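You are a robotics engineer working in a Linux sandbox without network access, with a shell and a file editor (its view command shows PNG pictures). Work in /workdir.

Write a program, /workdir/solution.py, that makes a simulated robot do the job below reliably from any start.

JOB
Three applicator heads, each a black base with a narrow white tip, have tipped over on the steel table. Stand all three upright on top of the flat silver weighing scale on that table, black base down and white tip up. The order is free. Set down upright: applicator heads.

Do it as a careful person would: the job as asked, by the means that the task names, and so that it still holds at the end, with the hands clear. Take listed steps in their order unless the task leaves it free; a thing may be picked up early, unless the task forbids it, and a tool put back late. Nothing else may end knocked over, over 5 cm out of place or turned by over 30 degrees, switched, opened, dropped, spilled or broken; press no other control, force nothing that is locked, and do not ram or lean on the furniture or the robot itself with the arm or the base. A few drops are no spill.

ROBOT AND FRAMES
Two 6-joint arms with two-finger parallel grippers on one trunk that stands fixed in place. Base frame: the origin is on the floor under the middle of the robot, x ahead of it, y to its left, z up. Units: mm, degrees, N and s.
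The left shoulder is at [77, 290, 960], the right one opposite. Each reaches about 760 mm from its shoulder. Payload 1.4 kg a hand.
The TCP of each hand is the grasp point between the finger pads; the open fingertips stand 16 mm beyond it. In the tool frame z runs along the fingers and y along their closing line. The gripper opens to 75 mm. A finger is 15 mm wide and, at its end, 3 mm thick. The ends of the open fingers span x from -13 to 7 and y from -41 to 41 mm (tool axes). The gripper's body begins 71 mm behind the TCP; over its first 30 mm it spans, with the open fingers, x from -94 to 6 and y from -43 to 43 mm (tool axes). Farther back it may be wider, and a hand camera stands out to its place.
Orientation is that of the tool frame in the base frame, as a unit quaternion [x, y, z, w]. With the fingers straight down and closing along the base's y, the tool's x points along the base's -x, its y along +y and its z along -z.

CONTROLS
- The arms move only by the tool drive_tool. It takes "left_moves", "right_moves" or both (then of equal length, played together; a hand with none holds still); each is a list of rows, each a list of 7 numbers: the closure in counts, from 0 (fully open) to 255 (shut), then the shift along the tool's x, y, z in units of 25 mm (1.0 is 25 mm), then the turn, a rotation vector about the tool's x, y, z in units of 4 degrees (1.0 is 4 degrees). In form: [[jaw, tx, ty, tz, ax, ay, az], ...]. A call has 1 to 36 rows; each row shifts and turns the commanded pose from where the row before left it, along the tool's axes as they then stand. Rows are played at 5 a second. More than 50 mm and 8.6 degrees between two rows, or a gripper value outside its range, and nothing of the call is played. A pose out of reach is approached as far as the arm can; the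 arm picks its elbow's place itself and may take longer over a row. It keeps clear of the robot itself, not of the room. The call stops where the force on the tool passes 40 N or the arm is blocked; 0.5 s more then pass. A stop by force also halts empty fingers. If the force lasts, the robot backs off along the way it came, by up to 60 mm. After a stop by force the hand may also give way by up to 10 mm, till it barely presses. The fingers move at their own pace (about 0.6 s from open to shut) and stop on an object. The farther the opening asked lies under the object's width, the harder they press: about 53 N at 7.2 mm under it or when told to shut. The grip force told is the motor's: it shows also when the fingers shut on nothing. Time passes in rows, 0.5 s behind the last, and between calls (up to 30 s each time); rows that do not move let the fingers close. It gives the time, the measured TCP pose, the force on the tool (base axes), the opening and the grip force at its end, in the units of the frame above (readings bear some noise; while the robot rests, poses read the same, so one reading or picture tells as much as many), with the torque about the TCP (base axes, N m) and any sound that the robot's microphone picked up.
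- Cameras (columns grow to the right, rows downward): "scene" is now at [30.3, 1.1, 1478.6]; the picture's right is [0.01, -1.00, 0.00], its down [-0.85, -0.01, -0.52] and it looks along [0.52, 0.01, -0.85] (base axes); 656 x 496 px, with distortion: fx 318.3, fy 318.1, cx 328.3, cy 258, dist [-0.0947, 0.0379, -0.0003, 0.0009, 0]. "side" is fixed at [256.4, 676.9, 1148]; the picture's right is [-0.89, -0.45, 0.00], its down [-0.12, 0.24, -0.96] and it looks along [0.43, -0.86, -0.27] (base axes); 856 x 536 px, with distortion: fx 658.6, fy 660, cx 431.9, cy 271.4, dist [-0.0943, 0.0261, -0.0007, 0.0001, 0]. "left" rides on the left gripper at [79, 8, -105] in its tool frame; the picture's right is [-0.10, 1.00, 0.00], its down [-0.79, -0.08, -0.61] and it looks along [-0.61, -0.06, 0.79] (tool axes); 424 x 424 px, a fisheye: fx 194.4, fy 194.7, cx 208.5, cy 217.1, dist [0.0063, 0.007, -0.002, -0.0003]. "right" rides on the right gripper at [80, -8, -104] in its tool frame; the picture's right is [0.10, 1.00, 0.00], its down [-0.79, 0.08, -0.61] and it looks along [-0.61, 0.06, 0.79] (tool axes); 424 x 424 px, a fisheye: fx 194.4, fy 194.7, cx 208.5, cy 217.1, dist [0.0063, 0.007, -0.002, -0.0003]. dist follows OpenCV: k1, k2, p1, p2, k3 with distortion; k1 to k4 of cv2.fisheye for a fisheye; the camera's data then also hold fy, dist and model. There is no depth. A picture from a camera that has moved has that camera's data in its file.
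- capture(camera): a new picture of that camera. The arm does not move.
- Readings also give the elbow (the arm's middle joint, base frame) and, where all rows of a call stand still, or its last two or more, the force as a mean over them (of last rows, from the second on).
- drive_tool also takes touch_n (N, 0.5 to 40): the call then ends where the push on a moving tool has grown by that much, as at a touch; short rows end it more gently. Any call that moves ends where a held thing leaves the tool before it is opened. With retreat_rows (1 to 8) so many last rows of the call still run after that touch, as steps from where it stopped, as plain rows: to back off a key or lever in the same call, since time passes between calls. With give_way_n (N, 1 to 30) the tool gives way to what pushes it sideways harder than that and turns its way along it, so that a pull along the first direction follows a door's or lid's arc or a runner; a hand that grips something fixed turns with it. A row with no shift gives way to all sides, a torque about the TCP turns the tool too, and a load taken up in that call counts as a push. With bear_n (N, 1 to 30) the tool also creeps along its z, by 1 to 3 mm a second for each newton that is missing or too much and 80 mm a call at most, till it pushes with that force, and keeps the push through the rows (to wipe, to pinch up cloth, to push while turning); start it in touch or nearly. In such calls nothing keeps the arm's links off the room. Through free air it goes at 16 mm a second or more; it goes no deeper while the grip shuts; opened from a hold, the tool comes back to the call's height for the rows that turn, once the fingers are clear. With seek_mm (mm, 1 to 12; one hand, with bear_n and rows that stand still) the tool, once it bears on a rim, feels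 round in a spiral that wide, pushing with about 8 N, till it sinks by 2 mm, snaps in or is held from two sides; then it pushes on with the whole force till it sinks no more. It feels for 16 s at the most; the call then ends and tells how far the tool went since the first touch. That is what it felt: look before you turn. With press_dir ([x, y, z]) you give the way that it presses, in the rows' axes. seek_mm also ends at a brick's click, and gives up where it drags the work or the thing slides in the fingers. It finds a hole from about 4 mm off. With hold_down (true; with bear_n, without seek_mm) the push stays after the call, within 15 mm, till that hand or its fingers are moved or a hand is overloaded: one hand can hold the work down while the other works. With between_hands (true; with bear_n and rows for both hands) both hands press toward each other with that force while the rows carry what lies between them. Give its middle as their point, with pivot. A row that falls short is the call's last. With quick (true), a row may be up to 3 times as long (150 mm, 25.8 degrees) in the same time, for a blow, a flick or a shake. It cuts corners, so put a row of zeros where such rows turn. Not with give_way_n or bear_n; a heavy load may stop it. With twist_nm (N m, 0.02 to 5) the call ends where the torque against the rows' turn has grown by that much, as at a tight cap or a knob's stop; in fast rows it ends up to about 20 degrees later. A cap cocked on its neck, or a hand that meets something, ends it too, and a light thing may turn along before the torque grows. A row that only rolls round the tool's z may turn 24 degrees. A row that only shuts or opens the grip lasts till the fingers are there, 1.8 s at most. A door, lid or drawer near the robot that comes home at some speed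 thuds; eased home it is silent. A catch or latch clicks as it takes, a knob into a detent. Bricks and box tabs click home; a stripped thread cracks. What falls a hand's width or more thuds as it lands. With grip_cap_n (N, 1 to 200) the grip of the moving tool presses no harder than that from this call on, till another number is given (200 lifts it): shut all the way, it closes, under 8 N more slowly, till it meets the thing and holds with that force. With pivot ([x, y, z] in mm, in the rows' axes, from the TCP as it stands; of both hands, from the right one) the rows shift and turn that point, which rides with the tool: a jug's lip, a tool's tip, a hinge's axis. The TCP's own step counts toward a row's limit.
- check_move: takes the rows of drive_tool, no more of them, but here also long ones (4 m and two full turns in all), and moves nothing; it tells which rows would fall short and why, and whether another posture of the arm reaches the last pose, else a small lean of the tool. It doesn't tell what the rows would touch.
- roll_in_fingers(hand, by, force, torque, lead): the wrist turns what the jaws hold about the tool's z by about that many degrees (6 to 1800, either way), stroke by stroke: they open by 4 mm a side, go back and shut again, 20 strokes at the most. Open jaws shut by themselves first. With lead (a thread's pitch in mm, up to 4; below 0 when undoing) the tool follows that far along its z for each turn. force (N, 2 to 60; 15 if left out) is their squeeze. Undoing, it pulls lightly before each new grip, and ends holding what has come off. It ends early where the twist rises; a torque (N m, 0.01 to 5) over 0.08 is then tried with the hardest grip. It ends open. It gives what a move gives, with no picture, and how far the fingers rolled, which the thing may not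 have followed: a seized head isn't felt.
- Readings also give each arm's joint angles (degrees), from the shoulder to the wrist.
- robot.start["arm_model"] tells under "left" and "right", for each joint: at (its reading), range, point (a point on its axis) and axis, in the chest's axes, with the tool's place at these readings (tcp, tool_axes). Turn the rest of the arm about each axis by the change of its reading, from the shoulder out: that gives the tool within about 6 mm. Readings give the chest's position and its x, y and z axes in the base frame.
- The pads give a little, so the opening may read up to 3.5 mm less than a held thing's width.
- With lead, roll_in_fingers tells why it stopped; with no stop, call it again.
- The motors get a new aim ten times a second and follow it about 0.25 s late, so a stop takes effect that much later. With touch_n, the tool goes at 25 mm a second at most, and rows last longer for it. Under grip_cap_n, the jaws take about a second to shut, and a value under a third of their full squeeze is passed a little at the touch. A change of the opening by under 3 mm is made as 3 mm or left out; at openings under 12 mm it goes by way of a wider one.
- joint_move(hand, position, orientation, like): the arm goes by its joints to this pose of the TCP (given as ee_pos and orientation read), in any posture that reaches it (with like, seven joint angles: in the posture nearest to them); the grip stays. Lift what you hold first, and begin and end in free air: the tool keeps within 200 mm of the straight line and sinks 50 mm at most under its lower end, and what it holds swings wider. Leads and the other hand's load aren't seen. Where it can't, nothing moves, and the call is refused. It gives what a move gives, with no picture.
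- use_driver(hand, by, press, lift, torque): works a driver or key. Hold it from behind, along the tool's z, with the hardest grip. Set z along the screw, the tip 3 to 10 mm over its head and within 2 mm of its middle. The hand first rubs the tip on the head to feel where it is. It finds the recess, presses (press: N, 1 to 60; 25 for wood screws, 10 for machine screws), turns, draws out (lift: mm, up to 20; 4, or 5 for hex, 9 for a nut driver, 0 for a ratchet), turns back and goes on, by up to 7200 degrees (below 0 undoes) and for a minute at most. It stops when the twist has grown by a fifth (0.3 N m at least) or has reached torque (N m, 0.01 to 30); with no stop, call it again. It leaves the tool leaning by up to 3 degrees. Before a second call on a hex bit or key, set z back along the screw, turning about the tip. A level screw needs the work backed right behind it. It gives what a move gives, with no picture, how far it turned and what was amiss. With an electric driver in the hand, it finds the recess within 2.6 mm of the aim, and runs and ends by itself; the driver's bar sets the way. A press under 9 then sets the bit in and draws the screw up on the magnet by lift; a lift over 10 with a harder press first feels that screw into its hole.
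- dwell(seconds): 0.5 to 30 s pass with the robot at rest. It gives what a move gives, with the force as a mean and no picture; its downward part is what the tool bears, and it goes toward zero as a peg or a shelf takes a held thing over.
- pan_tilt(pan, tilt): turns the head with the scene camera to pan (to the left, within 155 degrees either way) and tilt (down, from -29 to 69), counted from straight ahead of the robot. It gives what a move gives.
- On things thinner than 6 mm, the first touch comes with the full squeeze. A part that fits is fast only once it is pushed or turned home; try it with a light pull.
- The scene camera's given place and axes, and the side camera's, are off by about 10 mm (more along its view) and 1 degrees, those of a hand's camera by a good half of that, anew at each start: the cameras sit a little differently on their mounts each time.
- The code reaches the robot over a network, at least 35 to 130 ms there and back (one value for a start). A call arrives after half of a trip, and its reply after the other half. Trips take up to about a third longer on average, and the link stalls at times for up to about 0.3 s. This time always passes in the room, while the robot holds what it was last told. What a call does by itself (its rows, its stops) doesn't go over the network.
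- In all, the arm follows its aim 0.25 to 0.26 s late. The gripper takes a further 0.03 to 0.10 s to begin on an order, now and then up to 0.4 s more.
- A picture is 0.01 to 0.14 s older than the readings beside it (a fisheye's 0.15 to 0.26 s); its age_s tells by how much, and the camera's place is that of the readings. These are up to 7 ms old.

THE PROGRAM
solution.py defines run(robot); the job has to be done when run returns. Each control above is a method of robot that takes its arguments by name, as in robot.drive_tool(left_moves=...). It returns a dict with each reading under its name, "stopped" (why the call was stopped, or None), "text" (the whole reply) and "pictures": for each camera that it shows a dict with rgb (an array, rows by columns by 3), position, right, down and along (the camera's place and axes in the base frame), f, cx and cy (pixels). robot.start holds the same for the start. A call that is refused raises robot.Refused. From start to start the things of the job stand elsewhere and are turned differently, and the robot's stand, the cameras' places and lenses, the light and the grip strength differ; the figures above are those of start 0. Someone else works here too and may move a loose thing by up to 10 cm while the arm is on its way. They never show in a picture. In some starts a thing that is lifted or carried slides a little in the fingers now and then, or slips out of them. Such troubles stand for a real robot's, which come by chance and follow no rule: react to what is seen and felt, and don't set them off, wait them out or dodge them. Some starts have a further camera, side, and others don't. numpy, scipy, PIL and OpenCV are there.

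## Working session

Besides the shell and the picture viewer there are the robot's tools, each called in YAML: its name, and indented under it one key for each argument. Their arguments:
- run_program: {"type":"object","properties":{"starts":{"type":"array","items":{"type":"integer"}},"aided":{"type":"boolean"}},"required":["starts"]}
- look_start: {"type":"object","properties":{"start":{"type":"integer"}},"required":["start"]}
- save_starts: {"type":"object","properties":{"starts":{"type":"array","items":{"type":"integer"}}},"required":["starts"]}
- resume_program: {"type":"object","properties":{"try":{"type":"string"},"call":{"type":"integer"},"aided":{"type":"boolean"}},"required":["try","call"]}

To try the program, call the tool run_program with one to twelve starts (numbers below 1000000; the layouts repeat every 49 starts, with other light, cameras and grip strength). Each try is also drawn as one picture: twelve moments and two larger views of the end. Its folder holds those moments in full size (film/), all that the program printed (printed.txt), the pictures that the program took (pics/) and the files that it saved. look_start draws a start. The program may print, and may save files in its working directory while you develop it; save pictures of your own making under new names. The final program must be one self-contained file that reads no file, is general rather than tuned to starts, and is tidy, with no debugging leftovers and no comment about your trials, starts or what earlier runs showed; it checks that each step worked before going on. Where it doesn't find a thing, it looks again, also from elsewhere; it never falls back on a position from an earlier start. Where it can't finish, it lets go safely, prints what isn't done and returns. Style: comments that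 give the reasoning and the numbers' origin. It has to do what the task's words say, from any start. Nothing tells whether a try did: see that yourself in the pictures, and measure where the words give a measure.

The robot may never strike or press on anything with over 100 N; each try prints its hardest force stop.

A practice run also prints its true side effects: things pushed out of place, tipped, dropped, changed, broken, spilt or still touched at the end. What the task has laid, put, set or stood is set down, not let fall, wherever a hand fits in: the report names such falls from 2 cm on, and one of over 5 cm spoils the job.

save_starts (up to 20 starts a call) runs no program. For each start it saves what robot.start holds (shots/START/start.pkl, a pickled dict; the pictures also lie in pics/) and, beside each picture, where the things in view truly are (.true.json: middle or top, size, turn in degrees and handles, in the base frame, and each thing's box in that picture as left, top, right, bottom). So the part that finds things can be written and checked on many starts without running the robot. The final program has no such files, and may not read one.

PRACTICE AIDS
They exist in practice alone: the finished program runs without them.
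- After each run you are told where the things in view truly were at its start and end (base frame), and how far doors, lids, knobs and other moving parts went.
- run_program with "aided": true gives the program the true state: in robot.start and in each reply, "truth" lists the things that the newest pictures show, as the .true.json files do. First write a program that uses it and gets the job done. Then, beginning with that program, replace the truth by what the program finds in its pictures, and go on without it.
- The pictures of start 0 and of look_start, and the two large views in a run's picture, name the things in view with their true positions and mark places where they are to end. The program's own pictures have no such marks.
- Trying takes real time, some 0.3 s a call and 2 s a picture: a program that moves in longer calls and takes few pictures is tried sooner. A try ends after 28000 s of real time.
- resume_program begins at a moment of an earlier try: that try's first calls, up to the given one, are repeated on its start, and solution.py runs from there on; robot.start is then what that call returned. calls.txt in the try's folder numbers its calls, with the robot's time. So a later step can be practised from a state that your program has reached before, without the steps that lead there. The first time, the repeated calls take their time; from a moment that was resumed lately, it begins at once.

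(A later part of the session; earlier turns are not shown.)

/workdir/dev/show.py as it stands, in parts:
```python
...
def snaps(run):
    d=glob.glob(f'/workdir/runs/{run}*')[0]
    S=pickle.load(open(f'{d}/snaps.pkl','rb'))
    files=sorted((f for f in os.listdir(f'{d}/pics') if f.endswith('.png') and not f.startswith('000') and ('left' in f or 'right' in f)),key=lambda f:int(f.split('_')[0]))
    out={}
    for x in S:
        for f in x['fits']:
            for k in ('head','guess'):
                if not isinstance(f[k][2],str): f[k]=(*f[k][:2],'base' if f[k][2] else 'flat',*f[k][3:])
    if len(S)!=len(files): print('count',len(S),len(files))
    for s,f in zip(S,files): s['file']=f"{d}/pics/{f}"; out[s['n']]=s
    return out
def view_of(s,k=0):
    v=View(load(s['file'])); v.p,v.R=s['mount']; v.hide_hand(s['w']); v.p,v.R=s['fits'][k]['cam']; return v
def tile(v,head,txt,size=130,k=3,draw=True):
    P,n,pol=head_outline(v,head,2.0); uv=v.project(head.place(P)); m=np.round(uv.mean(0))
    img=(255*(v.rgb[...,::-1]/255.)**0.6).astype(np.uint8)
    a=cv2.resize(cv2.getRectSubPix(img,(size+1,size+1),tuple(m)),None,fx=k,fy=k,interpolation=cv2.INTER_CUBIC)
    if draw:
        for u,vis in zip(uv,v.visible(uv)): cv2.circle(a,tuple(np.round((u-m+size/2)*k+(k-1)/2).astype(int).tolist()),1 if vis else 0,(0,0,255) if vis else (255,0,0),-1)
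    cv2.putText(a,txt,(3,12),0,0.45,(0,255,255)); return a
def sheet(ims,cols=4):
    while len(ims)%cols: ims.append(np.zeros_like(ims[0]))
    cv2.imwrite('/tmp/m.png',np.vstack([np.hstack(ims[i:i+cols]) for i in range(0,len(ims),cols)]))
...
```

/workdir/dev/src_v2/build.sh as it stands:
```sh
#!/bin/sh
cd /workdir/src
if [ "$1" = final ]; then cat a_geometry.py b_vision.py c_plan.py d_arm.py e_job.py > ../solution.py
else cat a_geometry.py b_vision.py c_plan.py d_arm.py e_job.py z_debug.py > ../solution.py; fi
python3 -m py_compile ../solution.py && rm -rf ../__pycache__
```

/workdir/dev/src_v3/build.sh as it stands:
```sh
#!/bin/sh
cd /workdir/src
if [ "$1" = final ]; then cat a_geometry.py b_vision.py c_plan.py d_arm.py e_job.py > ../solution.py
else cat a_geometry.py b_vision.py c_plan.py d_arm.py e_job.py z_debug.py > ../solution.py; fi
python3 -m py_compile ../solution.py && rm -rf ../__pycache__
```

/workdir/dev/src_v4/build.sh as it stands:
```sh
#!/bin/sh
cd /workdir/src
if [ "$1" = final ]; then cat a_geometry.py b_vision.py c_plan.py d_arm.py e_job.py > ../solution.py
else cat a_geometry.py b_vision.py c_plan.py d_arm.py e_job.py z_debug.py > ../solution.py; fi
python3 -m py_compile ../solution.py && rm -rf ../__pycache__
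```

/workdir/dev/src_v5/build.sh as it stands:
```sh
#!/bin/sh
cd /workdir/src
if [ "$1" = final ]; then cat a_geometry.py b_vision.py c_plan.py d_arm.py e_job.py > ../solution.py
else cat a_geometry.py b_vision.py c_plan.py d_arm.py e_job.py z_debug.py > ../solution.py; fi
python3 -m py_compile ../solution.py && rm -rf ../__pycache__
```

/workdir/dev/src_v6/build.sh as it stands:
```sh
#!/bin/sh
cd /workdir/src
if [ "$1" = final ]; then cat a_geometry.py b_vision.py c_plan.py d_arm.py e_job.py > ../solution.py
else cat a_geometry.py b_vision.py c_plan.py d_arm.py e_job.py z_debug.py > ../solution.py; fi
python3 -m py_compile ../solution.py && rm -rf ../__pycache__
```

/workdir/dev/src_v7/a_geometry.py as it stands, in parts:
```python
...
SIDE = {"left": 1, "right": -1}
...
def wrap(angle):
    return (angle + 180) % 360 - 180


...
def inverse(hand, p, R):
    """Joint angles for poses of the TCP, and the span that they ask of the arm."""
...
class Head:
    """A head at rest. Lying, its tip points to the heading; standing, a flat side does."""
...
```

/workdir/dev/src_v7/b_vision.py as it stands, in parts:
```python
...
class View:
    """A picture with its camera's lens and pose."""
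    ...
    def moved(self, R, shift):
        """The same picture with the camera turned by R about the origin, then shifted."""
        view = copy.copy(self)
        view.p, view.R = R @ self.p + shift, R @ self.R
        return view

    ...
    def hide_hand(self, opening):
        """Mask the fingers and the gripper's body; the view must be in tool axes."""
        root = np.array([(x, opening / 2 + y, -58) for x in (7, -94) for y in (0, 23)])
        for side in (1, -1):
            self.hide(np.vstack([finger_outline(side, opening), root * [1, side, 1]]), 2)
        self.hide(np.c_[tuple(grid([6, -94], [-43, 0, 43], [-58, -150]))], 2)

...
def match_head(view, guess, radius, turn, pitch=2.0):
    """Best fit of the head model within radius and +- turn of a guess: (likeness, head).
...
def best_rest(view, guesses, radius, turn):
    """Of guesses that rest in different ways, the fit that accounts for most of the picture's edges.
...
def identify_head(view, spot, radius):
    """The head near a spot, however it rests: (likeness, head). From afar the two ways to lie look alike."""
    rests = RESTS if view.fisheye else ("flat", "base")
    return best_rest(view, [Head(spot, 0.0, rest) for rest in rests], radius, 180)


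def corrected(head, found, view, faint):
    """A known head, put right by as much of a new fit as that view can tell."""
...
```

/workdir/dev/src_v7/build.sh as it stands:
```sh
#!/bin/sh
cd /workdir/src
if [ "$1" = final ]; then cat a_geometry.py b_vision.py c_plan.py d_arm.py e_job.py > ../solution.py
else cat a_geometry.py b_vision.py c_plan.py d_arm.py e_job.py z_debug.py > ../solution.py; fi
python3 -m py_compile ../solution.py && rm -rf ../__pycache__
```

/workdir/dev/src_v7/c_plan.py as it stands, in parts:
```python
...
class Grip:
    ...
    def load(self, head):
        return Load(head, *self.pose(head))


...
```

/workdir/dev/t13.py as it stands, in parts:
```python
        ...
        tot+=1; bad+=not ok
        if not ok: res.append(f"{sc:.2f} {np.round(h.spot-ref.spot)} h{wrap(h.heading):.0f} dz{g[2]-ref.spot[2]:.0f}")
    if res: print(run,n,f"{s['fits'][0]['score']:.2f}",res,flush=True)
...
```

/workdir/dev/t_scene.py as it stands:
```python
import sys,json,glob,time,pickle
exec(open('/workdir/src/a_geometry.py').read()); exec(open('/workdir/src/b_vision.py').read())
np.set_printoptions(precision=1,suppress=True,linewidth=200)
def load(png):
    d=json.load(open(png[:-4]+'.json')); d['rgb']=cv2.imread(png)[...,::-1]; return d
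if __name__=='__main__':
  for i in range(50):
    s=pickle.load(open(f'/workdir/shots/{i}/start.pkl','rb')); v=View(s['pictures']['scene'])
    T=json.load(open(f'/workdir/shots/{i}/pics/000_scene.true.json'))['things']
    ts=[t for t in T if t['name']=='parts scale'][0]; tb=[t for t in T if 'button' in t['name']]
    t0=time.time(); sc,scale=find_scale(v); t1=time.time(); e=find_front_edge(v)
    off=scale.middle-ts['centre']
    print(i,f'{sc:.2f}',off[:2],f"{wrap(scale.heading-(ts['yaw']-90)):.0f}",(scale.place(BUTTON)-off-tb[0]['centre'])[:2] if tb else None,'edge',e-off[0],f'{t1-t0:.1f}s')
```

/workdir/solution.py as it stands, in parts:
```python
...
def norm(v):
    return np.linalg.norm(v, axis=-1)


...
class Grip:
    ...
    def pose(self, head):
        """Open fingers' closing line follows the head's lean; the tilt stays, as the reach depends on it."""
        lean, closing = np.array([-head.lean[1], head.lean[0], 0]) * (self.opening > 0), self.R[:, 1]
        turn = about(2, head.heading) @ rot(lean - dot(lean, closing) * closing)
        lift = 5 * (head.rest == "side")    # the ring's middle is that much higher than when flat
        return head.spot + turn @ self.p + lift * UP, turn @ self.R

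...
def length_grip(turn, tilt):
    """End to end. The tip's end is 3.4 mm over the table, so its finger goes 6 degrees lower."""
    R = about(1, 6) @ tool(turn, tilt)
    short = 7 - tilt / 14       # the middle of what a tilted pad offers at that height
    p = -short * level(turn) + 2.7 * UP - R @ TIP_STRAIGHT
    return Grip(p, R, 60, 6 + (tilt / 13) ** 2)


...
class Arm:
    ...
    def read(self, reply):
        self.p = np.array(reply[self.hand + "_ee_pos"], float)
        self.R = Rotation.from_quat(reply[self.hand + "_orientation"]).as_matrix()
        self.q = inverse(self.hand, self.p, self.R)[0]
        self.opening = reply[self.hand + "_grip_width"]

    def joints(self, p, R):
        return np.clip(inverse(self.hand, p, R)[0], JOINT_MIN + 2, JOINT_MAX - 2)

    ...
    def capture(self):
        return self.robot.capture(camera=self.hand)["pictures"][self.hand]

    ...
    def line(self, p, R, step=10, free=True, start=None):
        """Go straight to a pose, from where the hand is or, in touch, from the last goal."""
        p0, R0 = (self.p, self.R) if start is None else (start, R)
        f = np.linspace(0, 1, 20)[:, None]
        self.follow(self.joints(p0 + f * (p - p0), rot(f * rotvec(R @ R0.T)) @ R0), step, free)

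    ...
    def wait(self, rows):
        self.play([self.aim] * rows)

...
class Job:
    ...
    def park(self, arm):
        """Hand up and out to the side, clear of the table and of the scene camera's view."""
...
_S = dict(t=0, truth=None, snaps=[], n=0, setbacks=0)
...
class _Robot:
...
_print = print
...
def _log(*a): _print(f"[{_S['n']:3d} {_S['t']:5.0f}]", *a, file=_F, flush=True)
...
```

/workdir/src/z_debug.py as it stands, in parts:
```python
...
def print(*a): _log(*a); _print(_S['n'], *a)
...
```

View /tmp/m.png

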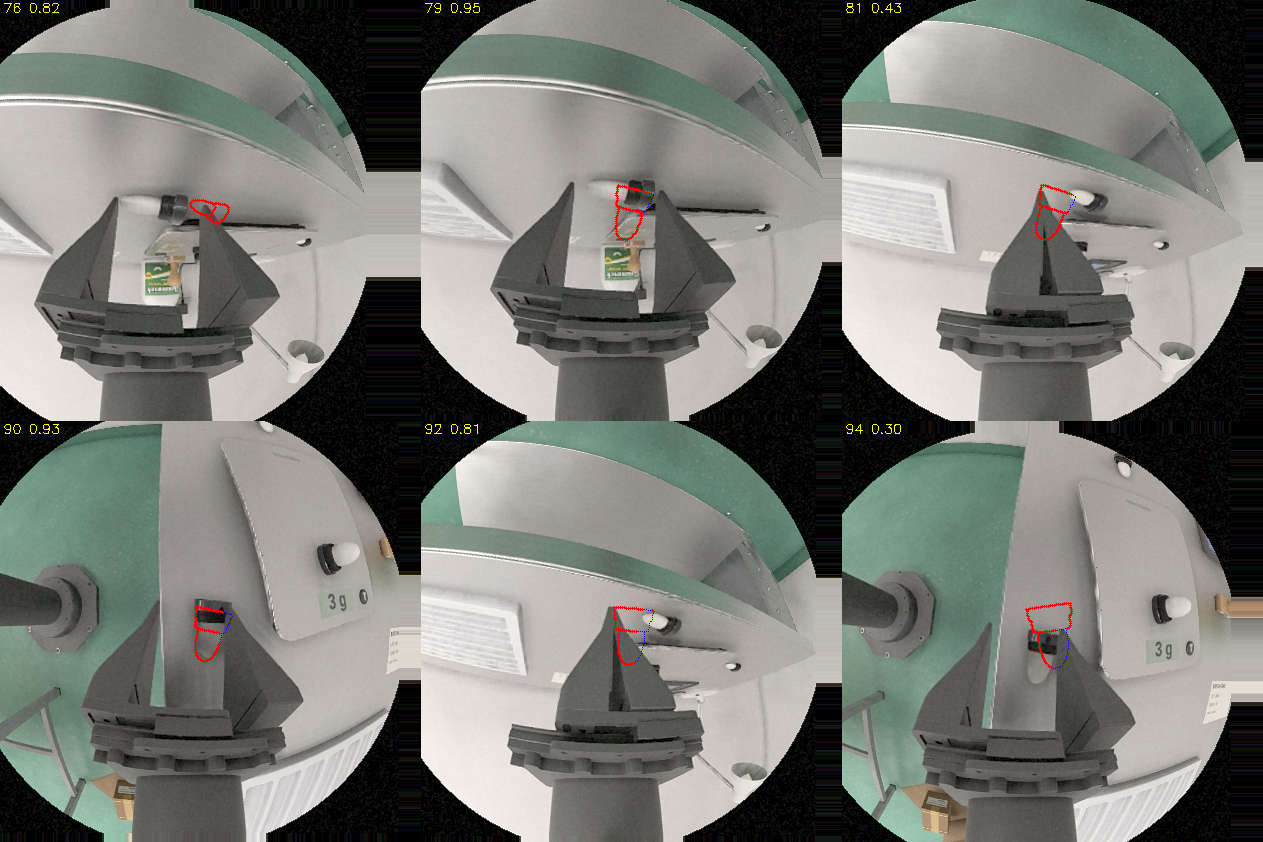

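```bash
cd /workdir/dev; sed -i "s/    if len(S)!=len(files): print('count',len(S),len(files))/    files=files[len(files)-len(S):] if 0<len(files)-len(S)<=2 else files/" show.py; python3 - <<'E'
from show import *
S=snaps('033'); ims=[]
for n in (76,79,81,90,92,94):
    s=S[n]; f=s['fits'][0]
    ims.append(tile(view_of(s,0),Head(*f['head']),f"{n} {f['score']:.2f}",size=210,k=2))
sheet(ims,3)
E
```

```text
(no output)
```

View /tmp/m.png

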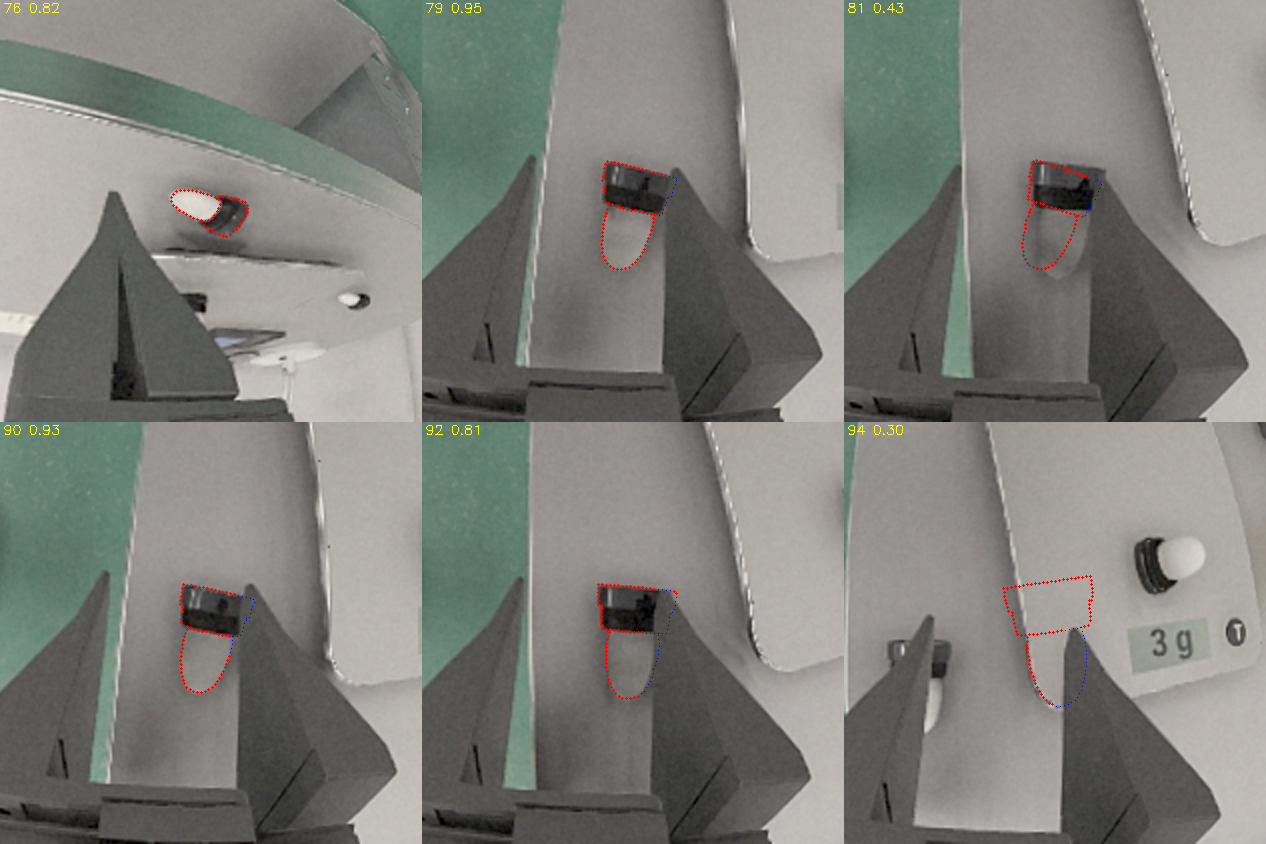

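```bash
cd /workdir/dev; cat > replay.py <<'E'
from show import *
S=snaps('032'); nominal={}; mount={}
for s in S.values():
    v=View(load(s['file'])).moved(s['R'].T,-s['R'].T@s['p']); nominal[s['hand']]=v; mount[s['hand']]=s['mount']
def view(n,w):
    f=glob.glob(f'/workdir/runs/031_start524508/pics/{n:03d}_*.png')[0]; hand=f.split('_')[-1][:-4]
    v=View(load(f)); R=v.R@nominal[hand].R.T; p=v.p-R@nominal[hand].p
    v.p,v.R=mount[hand]; v.hide_hand(w); return v.moved(R,p),p,R,hand
np.set_printoptions(precision=1,suppress=True)
ims=[]
for look,guess,w,ns in [(161,(760,-127,770),0,(164,166,169)),(176,(760,-127,770),0,(179,181)),(262,(760,-127,770),0,(265,267)),(308,None,48,(311,)),(317,None,48,(320,)),(341,None,48,(344,)),(350,None,48,(353,355))]:
    v,p,R,hand=view(look,0)
    guess=np.array(guess,float) if guess else p-[-55,85*SIDE[hand],80]
    sc,h=identify_head(v,guess,24); first=h.spot
    print(look,hand,f'{sc:.2f}',h.spot,round(wrap(h.heading)),h.rest); best=0
    for a,n in enumerate(ns):
        v,p,R,hand=view(n,w)
        rests=[h.rest] if a else ['flat','side']
        sc,f=best_rest(v,[replace(h,rest=r) for r in rests],15 if a else 24,15)
        h,best=corrected(h,f,v,faint=sc<best-0.12),max(best,sc)
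        print('   ',n,f'{sc:.2f}',f.rest,round(wrap(f.heading)),'cum',h.spot-first,'hand',p,round(inverse(hand,p,R)[1]))
        if n==ns[-1]: ims.append(tile(v,f,f'{n} {sc:.2f}',size=200,k=2))
sheet(ims,4)
E
python3 replay.py
```

```text
161 right 0.89 [ 762.5 -124.2  768. ] -86 flat
    164 0.75 flat -85 cum [ 7.5 -6.   1.4] hand [ 756.3 -117.9  842.5] 495
    166 0.80 flat -85 cum [14.7 -6.9  0.6] hand [ 761.7 -124.9  808.7] 501
    169 0.79 flat -88 cum [20.9 -3.7  2.5] hand [ 776.8 -125.1  819.8] 510
176 right 0.87 [ 760.9 -126.7  768.7] -87 flat
    179 0.84 flat -86 cum [10.5 -0.9  2. ] hand [ 754.8 -121.7  843.4] 499
    181 0.25 flat -92 cum [16.4 18.   9.5] hand [ 764.1 -125.2  805.5] 511
262 right 0.88 [ 761.6 -125.8  768.6] -89 flat
    265 0.76 flat -85 cum [ 8.6 -4.1  1.1] hand [ 756.7 -119.   843.8] 495
    267 0.83 flat -87 cum [14.6 -4.3  1.1] hand [ 762.7 -124.1  813.7] 503
308 right 0.80 [ 579.8 -104.   777.9] -92 flat
    311 0.18 flat -98 cum [-17.6  -9.6  -1.1] hand [574.6 -97.3 826.7] 514
317 right 0.80 [ 579.1 -104.3  777. ] -92 flat
    320 0.22 side -67 cum [ -3.  -36.5   0.2] hand [573.1 -97.  829.9] 514
341 left 0.93 [ 598.8 -107.3  799.8] -36 flat
    344 0.49 flat -56 cum [-4.5  6.3 15.4] hand [ 585.9 -102.2  867.8] 473
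350 right 0.80 [ 580.  -103.5  776.6] -90 flat
    353 0.94 flat -96 cum [15.9  3.2 16.1] hand [583.6 -92.9 852.3] 508
    355 0.86 flat -96 cum [30.3  5.7 32.6] hand [602.4 -92.6 845.1] 500
```

View /tmp/m.png

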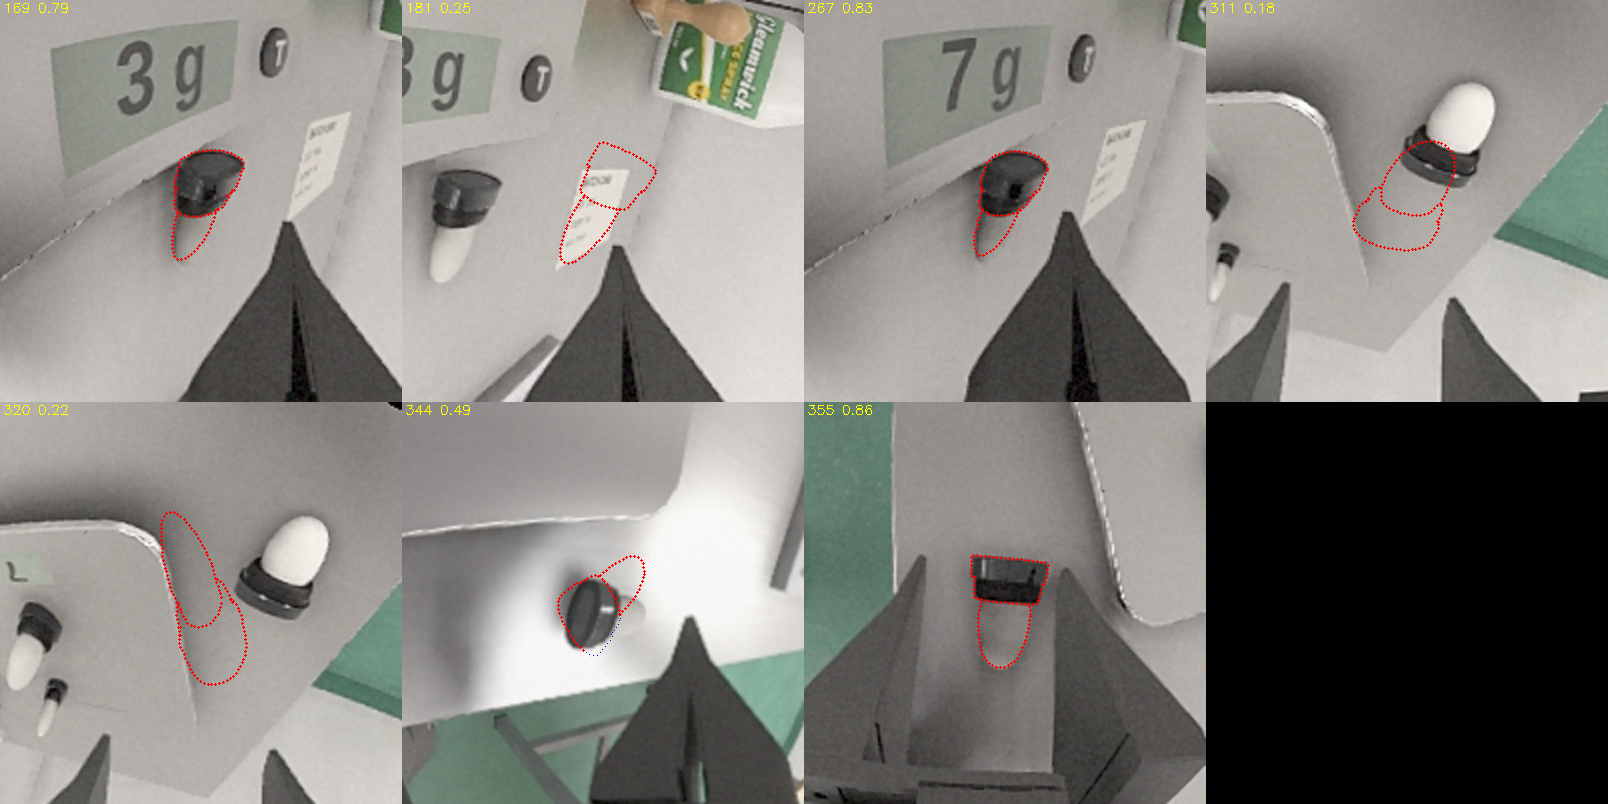

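```bash
cd /workdir; cat > dev/z_stretch.py <<'E'

def run(robot):
    robot = _Robot(robot)
    job = Job(robot)
    for arm in job.arms.values(): job.park(arm)
    arm = job.arms['right']
    R = length_grip(90, 34).pose(Head(np.zeros(3), -88.0))[1]
    def go(span, z=880):
        xs = np.arange(500, 700, 0.1)
        sp = inverse('right', np.c_[xs, 0 * xs - 132, 0 * xs + z], R)[1]
        p = np.array([xs[np.argmin(abs(sp - span))], -132, z])
        arm.line(p, R, 30 if norm(p - arm.p) > 100 else 10)
        q = np.array(_S['last']['right_joint angles'])
        _print(f'span {span}', 'err', arm.p - p, 'goal', arm.joints(p, R)[1:4], 'aim', inverse('right', *arm.aim)[0][1:4], round(float(inverse('right', *arm.aim)[1]), 1), 'inv', arm.q[1:4], 'read', q[[1, 3, 4]], 'up', arm.lead_up[1:4], 'dn', arm.lead_down[1:4], f"t{_S['t']:.1f}")
        p1 = arm.p; arm.wait(3)
        if norm(arm.p - p1) > 0.8: _print('      drift', arm.p - p1)
    for span in (480, 490, 496, 501, 504, 507, 509, 510.9, 507, 510.9, 500, 510.9, 490, 508, 490, 505, 480, 470): go(span)
E
src/build.sh; cat dev/z_stretch.py >> solution.py
```

```text
(no output)
```

run_program:
  starts: [524508,500977]
  aided: true

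```text
start 524508: the program ran to its end; ended at 57 s after 38 calls; force stops 0; side effects: none; picture: runs/034_start524508/film.png
truly, at the start (base frame, mm): applicator head middle [650.0, -132.0, 807.0], turned 0.0 degrees; parts scale middle [713.0, 31.0, 809.0], turned 8.0 degrees; applicator head middle [680.0, 188.0, 807.0], turned 0.0 degrees; applicator head middle [750.0, -132.0, 807.0], turned 0.0 degrees
truly, at the end (base frame, mm): applicator head middle [650.0, -132.0, 807.0], turned 0.0 degrees; parts scale middle [713.0, 31.0, 809.0], turned 8.0 degrees; applicator head middle [680.0, 188.0, 807.0], turned 0.0 degrees; applicator head middle [750.0, -132.0, 807.0], turned 0.0 degrees; parts scale tare button middle [779.0, -47.0, 819.0], slid to -0.0 (shut 0.0, open 2.0); rubber stamp middle [910.0, 20.0, 839.0], turned 0.0 degrees; batch card middle [950.0, -150.0, 800.0], turned 0.0 degrees; empty tray middle [756.0, -480.0, 807.0], turned -90.0 degrees; spray bottle middle [996.0, 20.0, 935.0], turned -90.0 degrees; ink pad middle [910.0, 180.0, 808.0], turned 0.0 degrees
truly, parts that move: parts scale tare button slides from 0 (shut) to 2 (open) mm: -0 at the start, -0 to -0 on the way, -0 at the end; spray bottle trigger turns from 0 (shut) to 20 (open) degrees: -0 at the start, -0 to -0 on the way, -0 at the end
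39.8 44.7] read [60.7 40.2 44.5] up [1.1 0.4 0.8] dn [-0.5 -1.3 -0.2] t21.9
span 507 err [ 0.2  1.3 -4.4] goal [63.  35.5 47.1] aim [64.1 34.2 47.9] 508.1 inv [63.8 34.9 47.2] read [63.6 35.4 47. ] up [0.6 0.4 0.7] dn [-0.5 -0.9 -0.2] t24.2
span 509 err [-0.3  1.5 -4.8] goal [64.3 33.1 48.3] aim [64.9 32.2 49. ] 509.6 inv [65.8 30.8 49.6] read [65.4 31.8 49.1] up [-0.3  0.4 -0.1] dn [-0.5  0.4 -0.2] t26.6
span 510.9 err [-2.8  0.8 -4.7] goal [65.7 30.3 49.6] aim [65.1 30.8 49.4] 510.6 inv [64.7 33.1 48.3] read [64.6 33.3 48.2] up [-0.3  0.4 -0.1] dn [-0.5  0.4 -0.2] t28.9
span 507 err [-2.8  0.1 -2.7] goal [63.  35.5 47.1] aim [62.5 35.9 46.9] 506.7 inv [61.8 38.3 45.7] read [61.8 38.4 45.7] up [-0.3 -1.3 -0.1] dn [0.2 0.4 0.6] t31.2
      drift [2.3 0.5 3.9]
span 510.9 err [-3.3  0.6 -5.9] goal [65.7 30.3 49.6] aim [65.3 30.8 49.5] 510.6 inv [66.1 30.5 50.1] read [65.7 31.3 49.7] up [-0.6 -1.3 -0.4] dn [0.2 0.3 0.6] t33.6
      drift [ 0.  -0.3 -1.1]
span 500 err [ 0.1  1.6 -1.6] goal [59.3 42.6 43.7] aim [59.5 41.3 44.4] 501.5 inv [58.9 43.8 42.6] read [58.8 44.1 42.4] up [-0.6 -2.  -0.4] dn [0.4 0.3 1.3] t36.1
      drift [-0.3 -0.1  1.2]
span 510.9 err [-1.6  2.   3.8] goal [65.7 30.3 49.6] aim [65.1 30.7 49.2] 510.7 inv [64.3 32.2 48.7] read [64.3 32.2 48.8] up [ 0.2 -2.   0.1] dn [ 0.4 -0.8  1.3] t38.7
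      drift [-0.2 -0.3 -3.1]
span 490 err [-0.9 -0.7 -0.4] goal [55.1 50.5 40.1] aim [55.5 48.5 41.4] 492.8 inv [55.1 50.4 40.4] read [54.9 51.  40.1] up [ 0.2 -2.   0.1] dn [ 0.4 -0.8  1.2] t41.4
      drift [-0.5 -0.1  1.8]
span 508 err [-2.7 -1.1 -6. ] goal [63.6 34.4 47.7] aim [63.8 33.6 47.8] 508.6 inv [65.4 31.6 50.2] read [65.  32.3 49.8] up [-0.9 -2.  -1.4] dn [0.4 0.9 1.2] t44.1
      drift [1.6 0.5 2. ]
span 490 err [-0.4  0.3 -5.5] goal [55.1 50.5 40.1] aim [55.5 48.5 41.2] 492.8 inv [55.9 50.1 40.2] read [55.6 50.6 40. ] up [-0.9 -1.8 -1.4] dn [-0.1  0.9  1.1] t46.9
      drift [0.8 0.  2.1]
span 505 err [ 6.3  2.1 19.4] goal [61.8 37.8 46. ] aim [61.  38.7 44.6] 504.2 inv [59.9 38.2 44.5] read [59.8 38.6 44.4] up [ 0.3 -1.8 -0.5] dn [-0.1  0.6  1.1] t49.6
      drift [-1.7 -0.4 -3.5]
span 480 err [ -3.6  -2.2 -10.4] goal [51.6 57.  37.1] aim [51.5 55.2 38.1] 482.9 inv [52.4 57.3 37.5] read [52.4 57.4 37.5] up [ 0.3 -2.  -0.5] dn [-0.5  0.6  0.8] t52.8
      drift [3.5 1.2 5. ]
span 470 err [5.4 1.7 9.4] goal [48.4 62.7 34.6] aim [47.9 60.7 35.4] 473.6 inv [48.6 60.6 35.4] read [48.5 60.9 35.3] up [ 0.3 -0.7 -0.5] dn [-0.7  0.6  0.3] t55.4

start 500977: the program ran to its end; ended at 57 s after 38 calls; force stops 0; side effects: none; picture: runs/034_start500977/film.png
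truly, at the start (base frame, mm): applicator head middle [650.0, -182.0, 807.0], turned 0.0 degrees; parts scale middle [689.0, -19.0, 809.0], turned -69.0 degrees; applicator head middle [680.0, 138.0, 807.0], turned 0.0 degrees; applicator head middle [750.0, -182.0, 807.0], turned 0.0 degrees; parts scale tare button middle [629.0, -101.0, 819.0], slid to -0.0 (shut 0.0, open 2.0)
truly, at the end (base frame, mm): applicator head middle [650.0, -182.0, 807.0], turned 0.0 degrees; parts scale middle [689.0, -19.0, 809.0], turned -69.0 degrees; applicator head middle [680.0, 138.0, 807.0], turned 0.0 degrees; applicator head middle [750.0, -182.0, 807.0], turned 0.0 degrees; parts scale tare button middle [629.0, -101.0, 819.0], slid to -0.0 (shut 0.0, open 2.0); rubber stamp middle [910.0, -30.0, 839.0], turned 0.0 degrees; batch card middle [950.0, -200.0, 800.0], turned 0.0 degrees; ink pad middle [910.0, 130.0, 808.0], turned 0.0 degrees; spray bottle middle [996.0, -30.0, 935.0], turned -90.0 degrees; empty tray middle [756.0, -530.0, 807.0], turned -90.0 degrees; spray bottle trigger middle [996.0, 7.0, 1025.0], turned to -0.0 degrees (shut 0.0, open 20.0)
truly, parts that move: parts scale tare button slides from 0 (shut) to 2 (open) mm: -0 at the start, -0 to -0 on the way, -0 at the end; spray bottle trigger turns from 0 (shut) to 20 (open) degrees: -0 at the start, -0 to -0 on the way, -0 at the end
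rr [ 0.3 -0.2 -0.9] goal [59.8 41.8 44.1] aim [60.7 40.8 44.8] 502.0 inv [60.1 41.2 44.4] read [59.9 41.7 44.2] up [0.8 0.3 0.5] dn [-0.5 -0.7 -0.3] t19.2
span 504 err [0.1 0.1 1.1] goal [61.3 38.8 45.5] aim [62.1 38.1 46. ] 504.7 inv [61.4 38.4 45.9] read [61.2 38.8 45.6] up [0.7 0.3 0.3] dn [-0.5 -0.4 -0.3] t21.6
span 507 err [-0.9  0.4 -0.9] goal [63.  35.5 47.1] aim [63.7 35.1 47.4] 507.4 inv [62.6 36.5 46.6] read [62.2 37.2 46.2] up [0.9 0.3 0.6] dn [-0.5 -1.  -0.3] t24.0
span 509 err [0.7 0.2 0.5] goal [64.3 33.1 48.3] aim [65.2 32.1 48.9] 509.7 inv [64.5 32.5 48.5] read [64.1 33.4 48. ] up [0.8 0.3 0.5] dn [-0.5 -0.6 -0.3] t26.3
span 510.9 err [-0.3  0.3  0.3] goal [65.7 30.3 49.6] aim [66.2 30.2 49.9] 511.3 inv [65.2 31.3 49. ] read [64.8 32.1 48.6] up [1.1 0.3 0.9] dn [-0.5 -1.2 -0.3] t28.7
span 507 err [-1.8  0.1 -8.9] goal [63.  35.5 47.1] aim [62.6 35.8 46.8] 506.8 inv [63.5 36.3 46.6] read [63.1 37.  46.3] up [ 1.1 -0.2  0.9] dn [-0.7 -1.2  0. ] t31.0
span 510.9 err [-0.6  0.  -3. ] goal [65.7 30.3 49.6] aim [66.2 30.2 49.9] 511.7 inv [66.  30.3 49.7] read [65.8 30.6 49.6] up [ 0.9 -0.2  0.8] dn [-0.7 -1.2  0. ] t33.6
span 500 err [2.6 0.5 8.7] goal [59.3 42.6 43.7] aim [58.6 42.4 43.7] 500.3 inv [59.  41.5 44.2] read [58.9 41.9 44. ] up [0.9 0.4 0.8] dn [-0.6 -1.2 -0.3] t36.1
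      drift [-3.2 -0.7 -6.4]
span 510.9 err [ 0.8 -0.2  4. ] goal [65.7 30.3 49.6] aim [66.1 30.2 49.9] 511.7 inv [65.2 30.4 49.5] read [64.8 31.3 49.1] up [1.2 0.4 0.9] dn [-0.6 -1.3 -0.3] t38.8
span 490 err [ 0.2 -1.9 -4. ] goal [55.1 50.5 40.1] aim [54.6 50.9 39.8] 489.4 inv [55.1 51.3 39.3] read [55.1 51.4 39.3] up [ 1.2 -0.1  0.9] dn [-0.6 -1.3  0.2] t41.8
span 508 err [-2.2 -0.4 -4.3] goal [63.6 34.4 47.7] aim [64.8 33.1 48.6] 509.0 inv [63.6 35.  47.6] read [63.4 35.6 47.3] up [ 1.2 -0.1  0.9] dn [-0.6 -1.7  0.2] t44.5
span 490 err [-1.8 -0.9 -3.3] goal [55.1 50.5 40.1] aim [54.6 50.4 40.3] 490.2 inv [55.6 50.  40.9] read [55.4 50.4 40.7] up [1.2 0.2 0.9] dn [-0.9 -1.7 -0.3] t47.3
span 505 err [0.7 0.6 1.6] goal [61.8 37.8 46. ] aim [63.  36.1 47. ] 506.5 inv [62.  37.1 46.3] read [61.9 37.5 46.2] up [1.  0.2 0.7] dn [-0.9 -1.3 -0.3] t50.0
span 480 err [-1.1 -1.7 -2.4] goal [51.6 57.  37.1] aim [50.7 57.2 36.8] 479.6 inv [51.3 58.  36.5] read [51.3 58.  36.6] up [ 1.  -0.4  0.7] dn [-0.7 -1.3  0.1] t53.0
span 470 err [0.7 0.5 1.9] goal [48.4 62.7 34.6] aim [47.7 62.3 34.6] 470.6 inv [48.6 62.  35.1] read [48.4 62.4 34.8] up [1.  0.  0.7] dn [-0.8 -1.3 -0.3] t55.5
```

```bash
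cd /workdir; cat > dev/z_stretch.py <<'E'

def run(robot):
    robot = _Robot(robot)
    job = Job(robot)
    for arm in job.arms.values(): job.park(arm)
    arm = job.arms['right']
    R = length_grip(90, 34).pose(Head(np.zeros(3), -88.0))[1]
    def go(span, z=880):
        xs = np.arange(500, 700, 0.1)
        sp = inverse('right', np.c_[xs, 0 * xs - 132, 0 * xs + z], R)[1]
        p = np.array([xs[np.argmin(abs(sp - span))], -132, z])
        arm.line(p, R, 30 if norm(p - arm.p) > 100 else 10)
        t0 = _S['t']
        _log(f'span {span}', 'aim', inverse('right', *arm.aim)[0][1:4])
        def row(r): _log(f"      {r['t'] - t0:.2f}", np.array(r['right_ee_pos']) - p, np.array(r['right_joint angles'])[[1, 3, 4]], np.array(r['right_contact_force']))
        row(_S['last'])
        for i in range(8): row(robot.capture(camera='left'))
        for i in range(3): row(robot.dwell(seconds=0.5))
        arm.read(_S['last'])
    for span in (480, 500, 509, 490, 507, 470, 440): go(span)
E
src/build.sh; cat dev/z_stretch.py >> solution.py
```

```text
(no output)
```

run_program:
  starts: [524508]
  aided: true

```text
start 524508: the program crashed; ended at 11 s after 4 calls; force stops 0; side effects: none; picture: runs/035_start524508/film.png
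truly, at the start (base frame, mm): applicator head middle [650.0, -132.0, 807.0], turned 0.0 degrees; parts scale middle [713.0, 31.0, 809.0], turned 8.0 degrees; applicator head middle [680.0, 188.0, 807.0], turned 0.0 degrees; applicator head middle [750.0, -132.0, 807.0], turned 0.0 degrees
truly, at the end (base frame, mm): applicator head middle [650.0, -132.0, 807.0], turned 0.0 degrees; parts scale middle [713.0, 31.0, 809.0], turned 8.0 degrees; applicator head middle [680.0, 188.0, 807.0], turned 0.0 degrees; applicator head middle [750.0, -132.0, 807.0], turned 0.0 degrees; parts scale tare button middle [779.0, -47.0, 819.0], slid to -0.0 (shut 0.0, open 2.0); rubber stamp middle [910.0, 20.0, 839.0], turned 0.0 degrees; batch card middle [950.0, -150.0, 800.0], turned 0.0 degrees; empty tray middle [756.0, -480.0, 807.0], turned -90.0 degrees; spray bottle middle [996.0, 20.0, 935.0], turned -90.0 degrees; ink pad middle [910.0, 180.0, 808.0], turned 0.0 degrees
truly, parts that move: parts scale tare button slides from 0 (shut) to 2 (open) mm: -0 at the start, -0 to -0 on the way, -0 at the end
Traceback (most recent call last):
  File "solution.py", line 1512, in run
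    for span in (480, 500, 509, 490, 507, 470, 440): go(span)
                                                     ~~^^^^^^
  File "solution.py", line 1509, in go
    for i in range(8): row(robot.capture(camera='left'))
                       ~~~^^^^^^^^^^^^^^^^^^^^^^^^^^^^^^
  File "solution.py", line 1507, in row
    def row(r): _log(f"      {r['t'] - t0:.2f}", np.array(r['right_ee_pos']) - p, np.array(r['right_joint angles'])[[1, 3, 4]], np.array(r['right_contact_force']))
                              ~^^^^^
KeyError: 't'
```

```bash
cd /workdir; cut -c12- runs/035*/log.txt | grep -v err
```

```text
 span 480 aim [52.5 56.3 37.6]
       0.00 [-0.4 -0.2 -0.6] [51.7 56.9 37.5] [ 0.6 -1.2  0.6]
```

```bash
cd /workdir; python3 - <<'E'
p='dev/z_stretch.py'; s=open(p).read()
s=s.replace("""        for i in range(8): row(robot.capture(camera='left'))
""","""        p0 = arm.p + arm.R @ nominal
        for i in range(8):
            pic = robot.capture(camera='right')['pictures']['right']
            _log('         cam', np.array(pic['position']) - p0, pic.get('age_s'))
""")
s=s.replace("    def go(span","    nominal = arm.R.T @ (np.array(arm.capture()['position']) - arm.p)\n    def go(span")
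open(p,'w').write(s)
E
src/build.sh; cat dev/z_stretch.py >> solution.py
```

```text
(no output)
```

run_program:
  starts: [524508]
  aided: true

```text
start 524508: the program ran to its end; ended at 48 s after 87 calls; force stops 0; side effects: none; picture: runs/036_start524508/film.png
truly, at the start (base frame, mm): applicator head middle [650.0, -132.0, 807.0], turned 0.0 degrees; parts scale middle [713.0, 31.0, 809.0], turned 8.0 degrees; applicator head middle [680.0, 188.0, 807.0], turned 0.0 degrees; applicator head middle [750.0, -132.0, 807.0], turned 0.0 degrees
truly, at the end (base frame, mm): applicator head middle [650.0, -132.0, 807.0], turned 0.0 degrees; parts scale middle [713.0, 31.0, 809.0], turned 8.0 degrees; applicator head middle [680.0, 188.0, 807.0], turned 0.0 degrees; applicator head middle [750.0, -132.0, 807.0], turned 0.0 degrees; parts scale tare button middle [779.0, -47.0, 819.0], slid to -0.0 (shut 0.0, open 2.0); rubber stamp middle [910.0, 20.0, 839.0], turned 0.0 degrees; batch card middle [950.0, -150.0, 800.0], turned 0.0 degrees; empty tray middle [756.0, -480.0, 807.0], turned -90.0 degrees; spray bottle middle [996.0, 20.0, 935.0], turned -90.0 degrees
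truly, parts that move: parts scale tare button slides from 0 (shut) to 2 (open) mm: -0 at the start, -0 to -0 on the way, -0 at the end; spray bottle trigger turns from 0 (shut) to 20 (open) degrees: -0 at the start, -0 to -0 on the way, -0 at the end
```

```bash
cd /workdir; cut -c12- runs/036*/log.txt | grep -v err | awk '/cam/{gsub(/ +/," "); sub(/ cam /,""); sub(/\] .*/,"]"); printf "%s", $0; c=1; next} {if(c)print ""; c=0; print}'; sed -n 5,16p runs/036*/calls.txt | tr '\n' ';'
```

```text
 span 480 aim [52.5 56.3 37.6]
       0.00 [-1.8 -0.9 -1.2] [51.5 57.1 37.6] [-3.4 -1.3  0.5]
[ 0.8 -0.2 -0.1][ 0.8 -0.2 -0.1][ 0.8 -0.2 -0.1][ 0.8 -0.2 -0.1][ 0.8 -0.2 -0.1][ 0.8 -0.2 -0.1][ 0.8 -0.2 -0.1][ 0.8 -0.2 -0.1]
       1.60 [-1.8 -0.9 -1.3] [51.5 57.1 37.6] [-3.9 -2.2  0.3]
       2.90 [-1.8 -0.9 -1.3] [51.6 57.1 37.6] [-4.5 -2.3  1. ]
       3.90 [-1.8 -0.8 -1.3] [51.6 57.1 37.6] [-3.8 -1.2  1. ]
 span 500 aim [60.1 42.1 43.8]
       0.00 [2.8 1.3 6.4] [59.  42.  43.7] [3.1 1.8 2.3]
[0.9 0.3 0. ][0.9 0.3 0. ][0.9 0.3 0. ][0.9 0.3 0. ][ 0.9 0.3 -0.1][ 0.9 0.3 -0.1][ 0.9 0.3 -0.1][ 0.9 0.3 -0.1]
       1.60 [2.7 1.2 6. ] [59.1 42.1 43.7] [2.7 1.4 2. ]
       2.70 [2.7 1.1 5.9] [59.1 42.1 43.7] [3.8 1.4 2.8]
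       3.70 [2.5 1.3 5.6] [59.1 42.1 43.7] [2.8 0.7 3.2]
 span 509 aim [65.  33.3 48.1]
       0.00 [ 0.2  0.6 -3.7] [64.5 33.4 48. ] [8.6 2.6 2.2]
[ 0.7 -0.2 -0.4][ 0.6 -0.2 -0.6][ 0.5 -0.2 -0.7][-0.3 -0.6 -2.3][-0.5 -0.6 -2.6][-0.5 -0.6 -2.6][-0.5 -0.6 -2.6][-0.5 -0.6 -2.6]
       1.60 [-1.7 -0.2 -7.2] [64.5 34.  48. ] [7.4 1.8 1.3]
       2.70 [-1.8 -0.2 -7.3] [64.5 34.  48. ] [6.2 2.5 0.9]
       3.80 [-1.8 -0.3 -7.4] [64.5 34.  48. ] [6.6 1.  2.2]
 span 490 aim [54.6 50.9 39.7]
       0.00 [-2.6 -0.6 -1.8] [54.1 52.8 38.8] [-11.1  -4.4  -2.7]
[ 0.8 -0. 0.3][ 0.5 -0.1 0.1][-0.2 -0.4 -0.5][-1.5 -0.5 -1.5][-1.6 -0.6 -1.1][-1. -0.5 -0.4][-0. -0.4 0.7][ 0.5 -0.2 1.1]
       1.60 [-1.8 -0.4  1. ] [54.1 52.3 39.2] [-9.7 -4.4 -1.9]
       2.70 [-1.8 -0.3  1.2] [54.1 52.3 39.2] [-8.7 -3.1 -2.2]
       3.80 [-1.7 -0.2  1.3] [54.1 52.3 39.2] [-8.7 -3.4 -2.7]
 span 507 aim [63.3 36.3 46.7]
       0.00 [-1.7 -1.  -3.5] [62.9 36.4 47. ] [1.1 0.  1.6]
[2. 0.1 1.3][2.5 0.5 1.5][2.4 0.4 1.2][2. 0.5 1.1][1.8 0.5 0.9][1.8 0.4 0.8][1.7 0.4 0.7][ 1.1 0.2 -0.4]
       1.60 [-1.7 -0.8 -4.3] [62.8 36.6 46.8] [6.5 1.7 0.4]
       2.70 [-1.8 -0.8 -4.4] [62.8 36.7 46.8] [5.7 2.1 2.2]
       3.80 [-1.8 -0.9 -4.4] [62.8 36.7 46.8] [6.1 2.3 2.4]
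      LAG [ -7.3  -2.5 -15.1]
 span 470 aim [48.4 61.9 35. ]
       0.00 [ -7.3  -2.5 -15.1] [49.  64.3 34.6] [-3.7 -1.8 -3.4]
[ 0.9 -0.1 0.3][ 1.2 -0. 0.6][1.6 0.5 0.8][2.3 0.7 1.9][2.4 0.7 2. ][1.9 0.4 1.3][2.4 0.7 1.7][2.8 0.7 2.2]
       1.70 [ -4.5  -1.5 -11.5] [49.  63.7 34.6] [-4.5 -1.9 -3. ]
       2.80 [ -4.4  -1.5 -11.3] [49.  63.7 34.6] [-3.  -1.4 -2.7]
       3.80 [ -4.3  -1.4 -11.1] [49.  63.7 34.6] [-3.5 -1.5 -2.8]
 span 440 aim [39.9 75.2 29. ]
       0.00 [7.2 2.1 7. ] [40.9 74.6 29.4] [6.  1.3 0. ]
[ 1.2 0.2 -0. ][ 1.2 0.2 -0. ][ 1.2 0.2 -0. ][ 1.2 0.2 -0. ][ 1.2 0.2 -0. ][ 1.2 0.2 -0. ][ 1.2 0.2 -0. ][ 1.2 0.2 -0. ]
       1.60 [7.2 2.1 7. ] [40.9 74.6 29.4] [5.2 1.5 0.5]
       2.60 [7.1 2.2 7. ] [40.9 74.6 29.4] [5.5 1.6 0.3]
       3.70 [7.1 2.2 7. ] [40.9 74.6 29.4] [5.6 1.8 0.5]
5 11.5 s capture;6 11.5 s capture;7 11.6 s capture;8 11.7 s capture;9 11.8 s capture;10 11.8 s capture;11 11.9 s capture;12 11.9 s capture;13 13.0 s dwell;14 14.3 s dwell;15 15.3 s dwell;16 17.1 s drive_tool;
```

```bash
cd /workdir/dev; python3 - <<'E'
from show import *
S=snaps('032'); s=[s for s in S.values() if s['hand']=='right'][0]
nom=View(load(s['file'])).moved(s['R'].T,-s['R'].T@s['p']); mount=s['mount']
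fs=sorted(glob.glob('/workdir/runs/036*/pics/*_right.png'))[2:]
np.set_printoptions(precision=1,suppress=True)
h=Head(np.array([655.,-133,780]),-88.0)
for i,f in enumerate(fs):
    v=View(load(f)); R=v.R@nom.R.T; p=v.p-R@nom.p
    v.p,v.R=mount; v.hide_hand(0); v=v.moved(R,p)
    sc,g=match_head(v,h,30,0)
    print(('\n' if i%8==0 else '')+f'{sc:.2f}',g.spot-h.spot,end=' ')
E
```

```text
0.97 [-3.4 -3.9 -1.7] 0.96 [-3.5 -4.  -1.6] 0.97 [-3.5 -4.  -1.6] 0.97 [-3.3 -4.  -1.7] 0.97 [-3.3 -4.  -1.8] 0.97 [-3.5 -4.  -1.6] 0.96 [-3.3 -4.  -1.7] 0.97 [-3.4 -4.  -1.7] 
0.95 [-1.1 -6.3  0.6] 0.95 [-1.1 -6.2  1.9] 0.95 [-0.9 -6.   1.9] 0.96 [-1. -6.  2.] 0.95 [-0.8 -6.   1.8] 0.96 [-0.6 -6.1  1.7] 0.96 [-0.9 -6.1  1.9] 0.96 [-0.8 -6.1  1.8] 
0.96 [-4.5 -7.3 -7.9] 0.95 [-4.1 -7.1 -6.7] 0.96 [-0.8 -6.  -2.8] 0.95 [ 0.5 -5.6 -2.5] 0.96 [ 3.9 -4.5  0.9] 0.96 [ 5.3 -4.   3. ] 0.95 [ 6.8 -3.5  2.9] 0.94 [ 6.9 -3.5  2.9] 
0.39 [21.2  7.3 22. ] 0.42 [31.1 10.6 14.8] 0.44 [32.5 10.6  8.6] 0.95 [20.   4.6 23.6] 0.95 [19.8  4.4 22.5] 0.95 [21.2  4.6 23.3] 0.94 [21.1  4.4 24.8] 0.95 [19.4  3.9 22.6] 
0.95 [-11.2  -9.3 -11.3] 0.95 [-10.3  -8.8 -10.7] 0.95 [-10.6  -8.9 -11. ] 0.95 [-10.5  -8.6 -10.8] 0.95 [-9.4 -8.2 -8.8] 0.95 [-6.4 -7.2 -6.2] 0.96 [-3.5 -6.4 -3.7] 0.96 [-1.9 -5.9 -3.1] 
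0.98 [14.8  3.3 18.2] 1.00 [15.   3.2 17.9] 0.99 [14.2  3.1 16.3] 0.97 [13.8  2.3 14. ] 0.93 [13.4  1.7  9.2] 0.96 [ 6.4 -0.8  3. ] 0.95 [ 4.6 -1.4  0.4] 0.96 [ 2.5 -2.3 -0.2] 
0.96 [-2.2 -5.3 -7.9] 0.96 [-2.7 -5.4 -7.5] 0.96 [-2.4 -5.3 -7.8] 0.96 [-2.4 -5.3 -7.8] 0.96 [-2.2 -5.3 -7.9] 0.96 [-2.2 -5.3 -7.9] 0.97 [-2.3 -5.3 -7.9] 0.96 [-2.8 -5.4 -7.5] 
```

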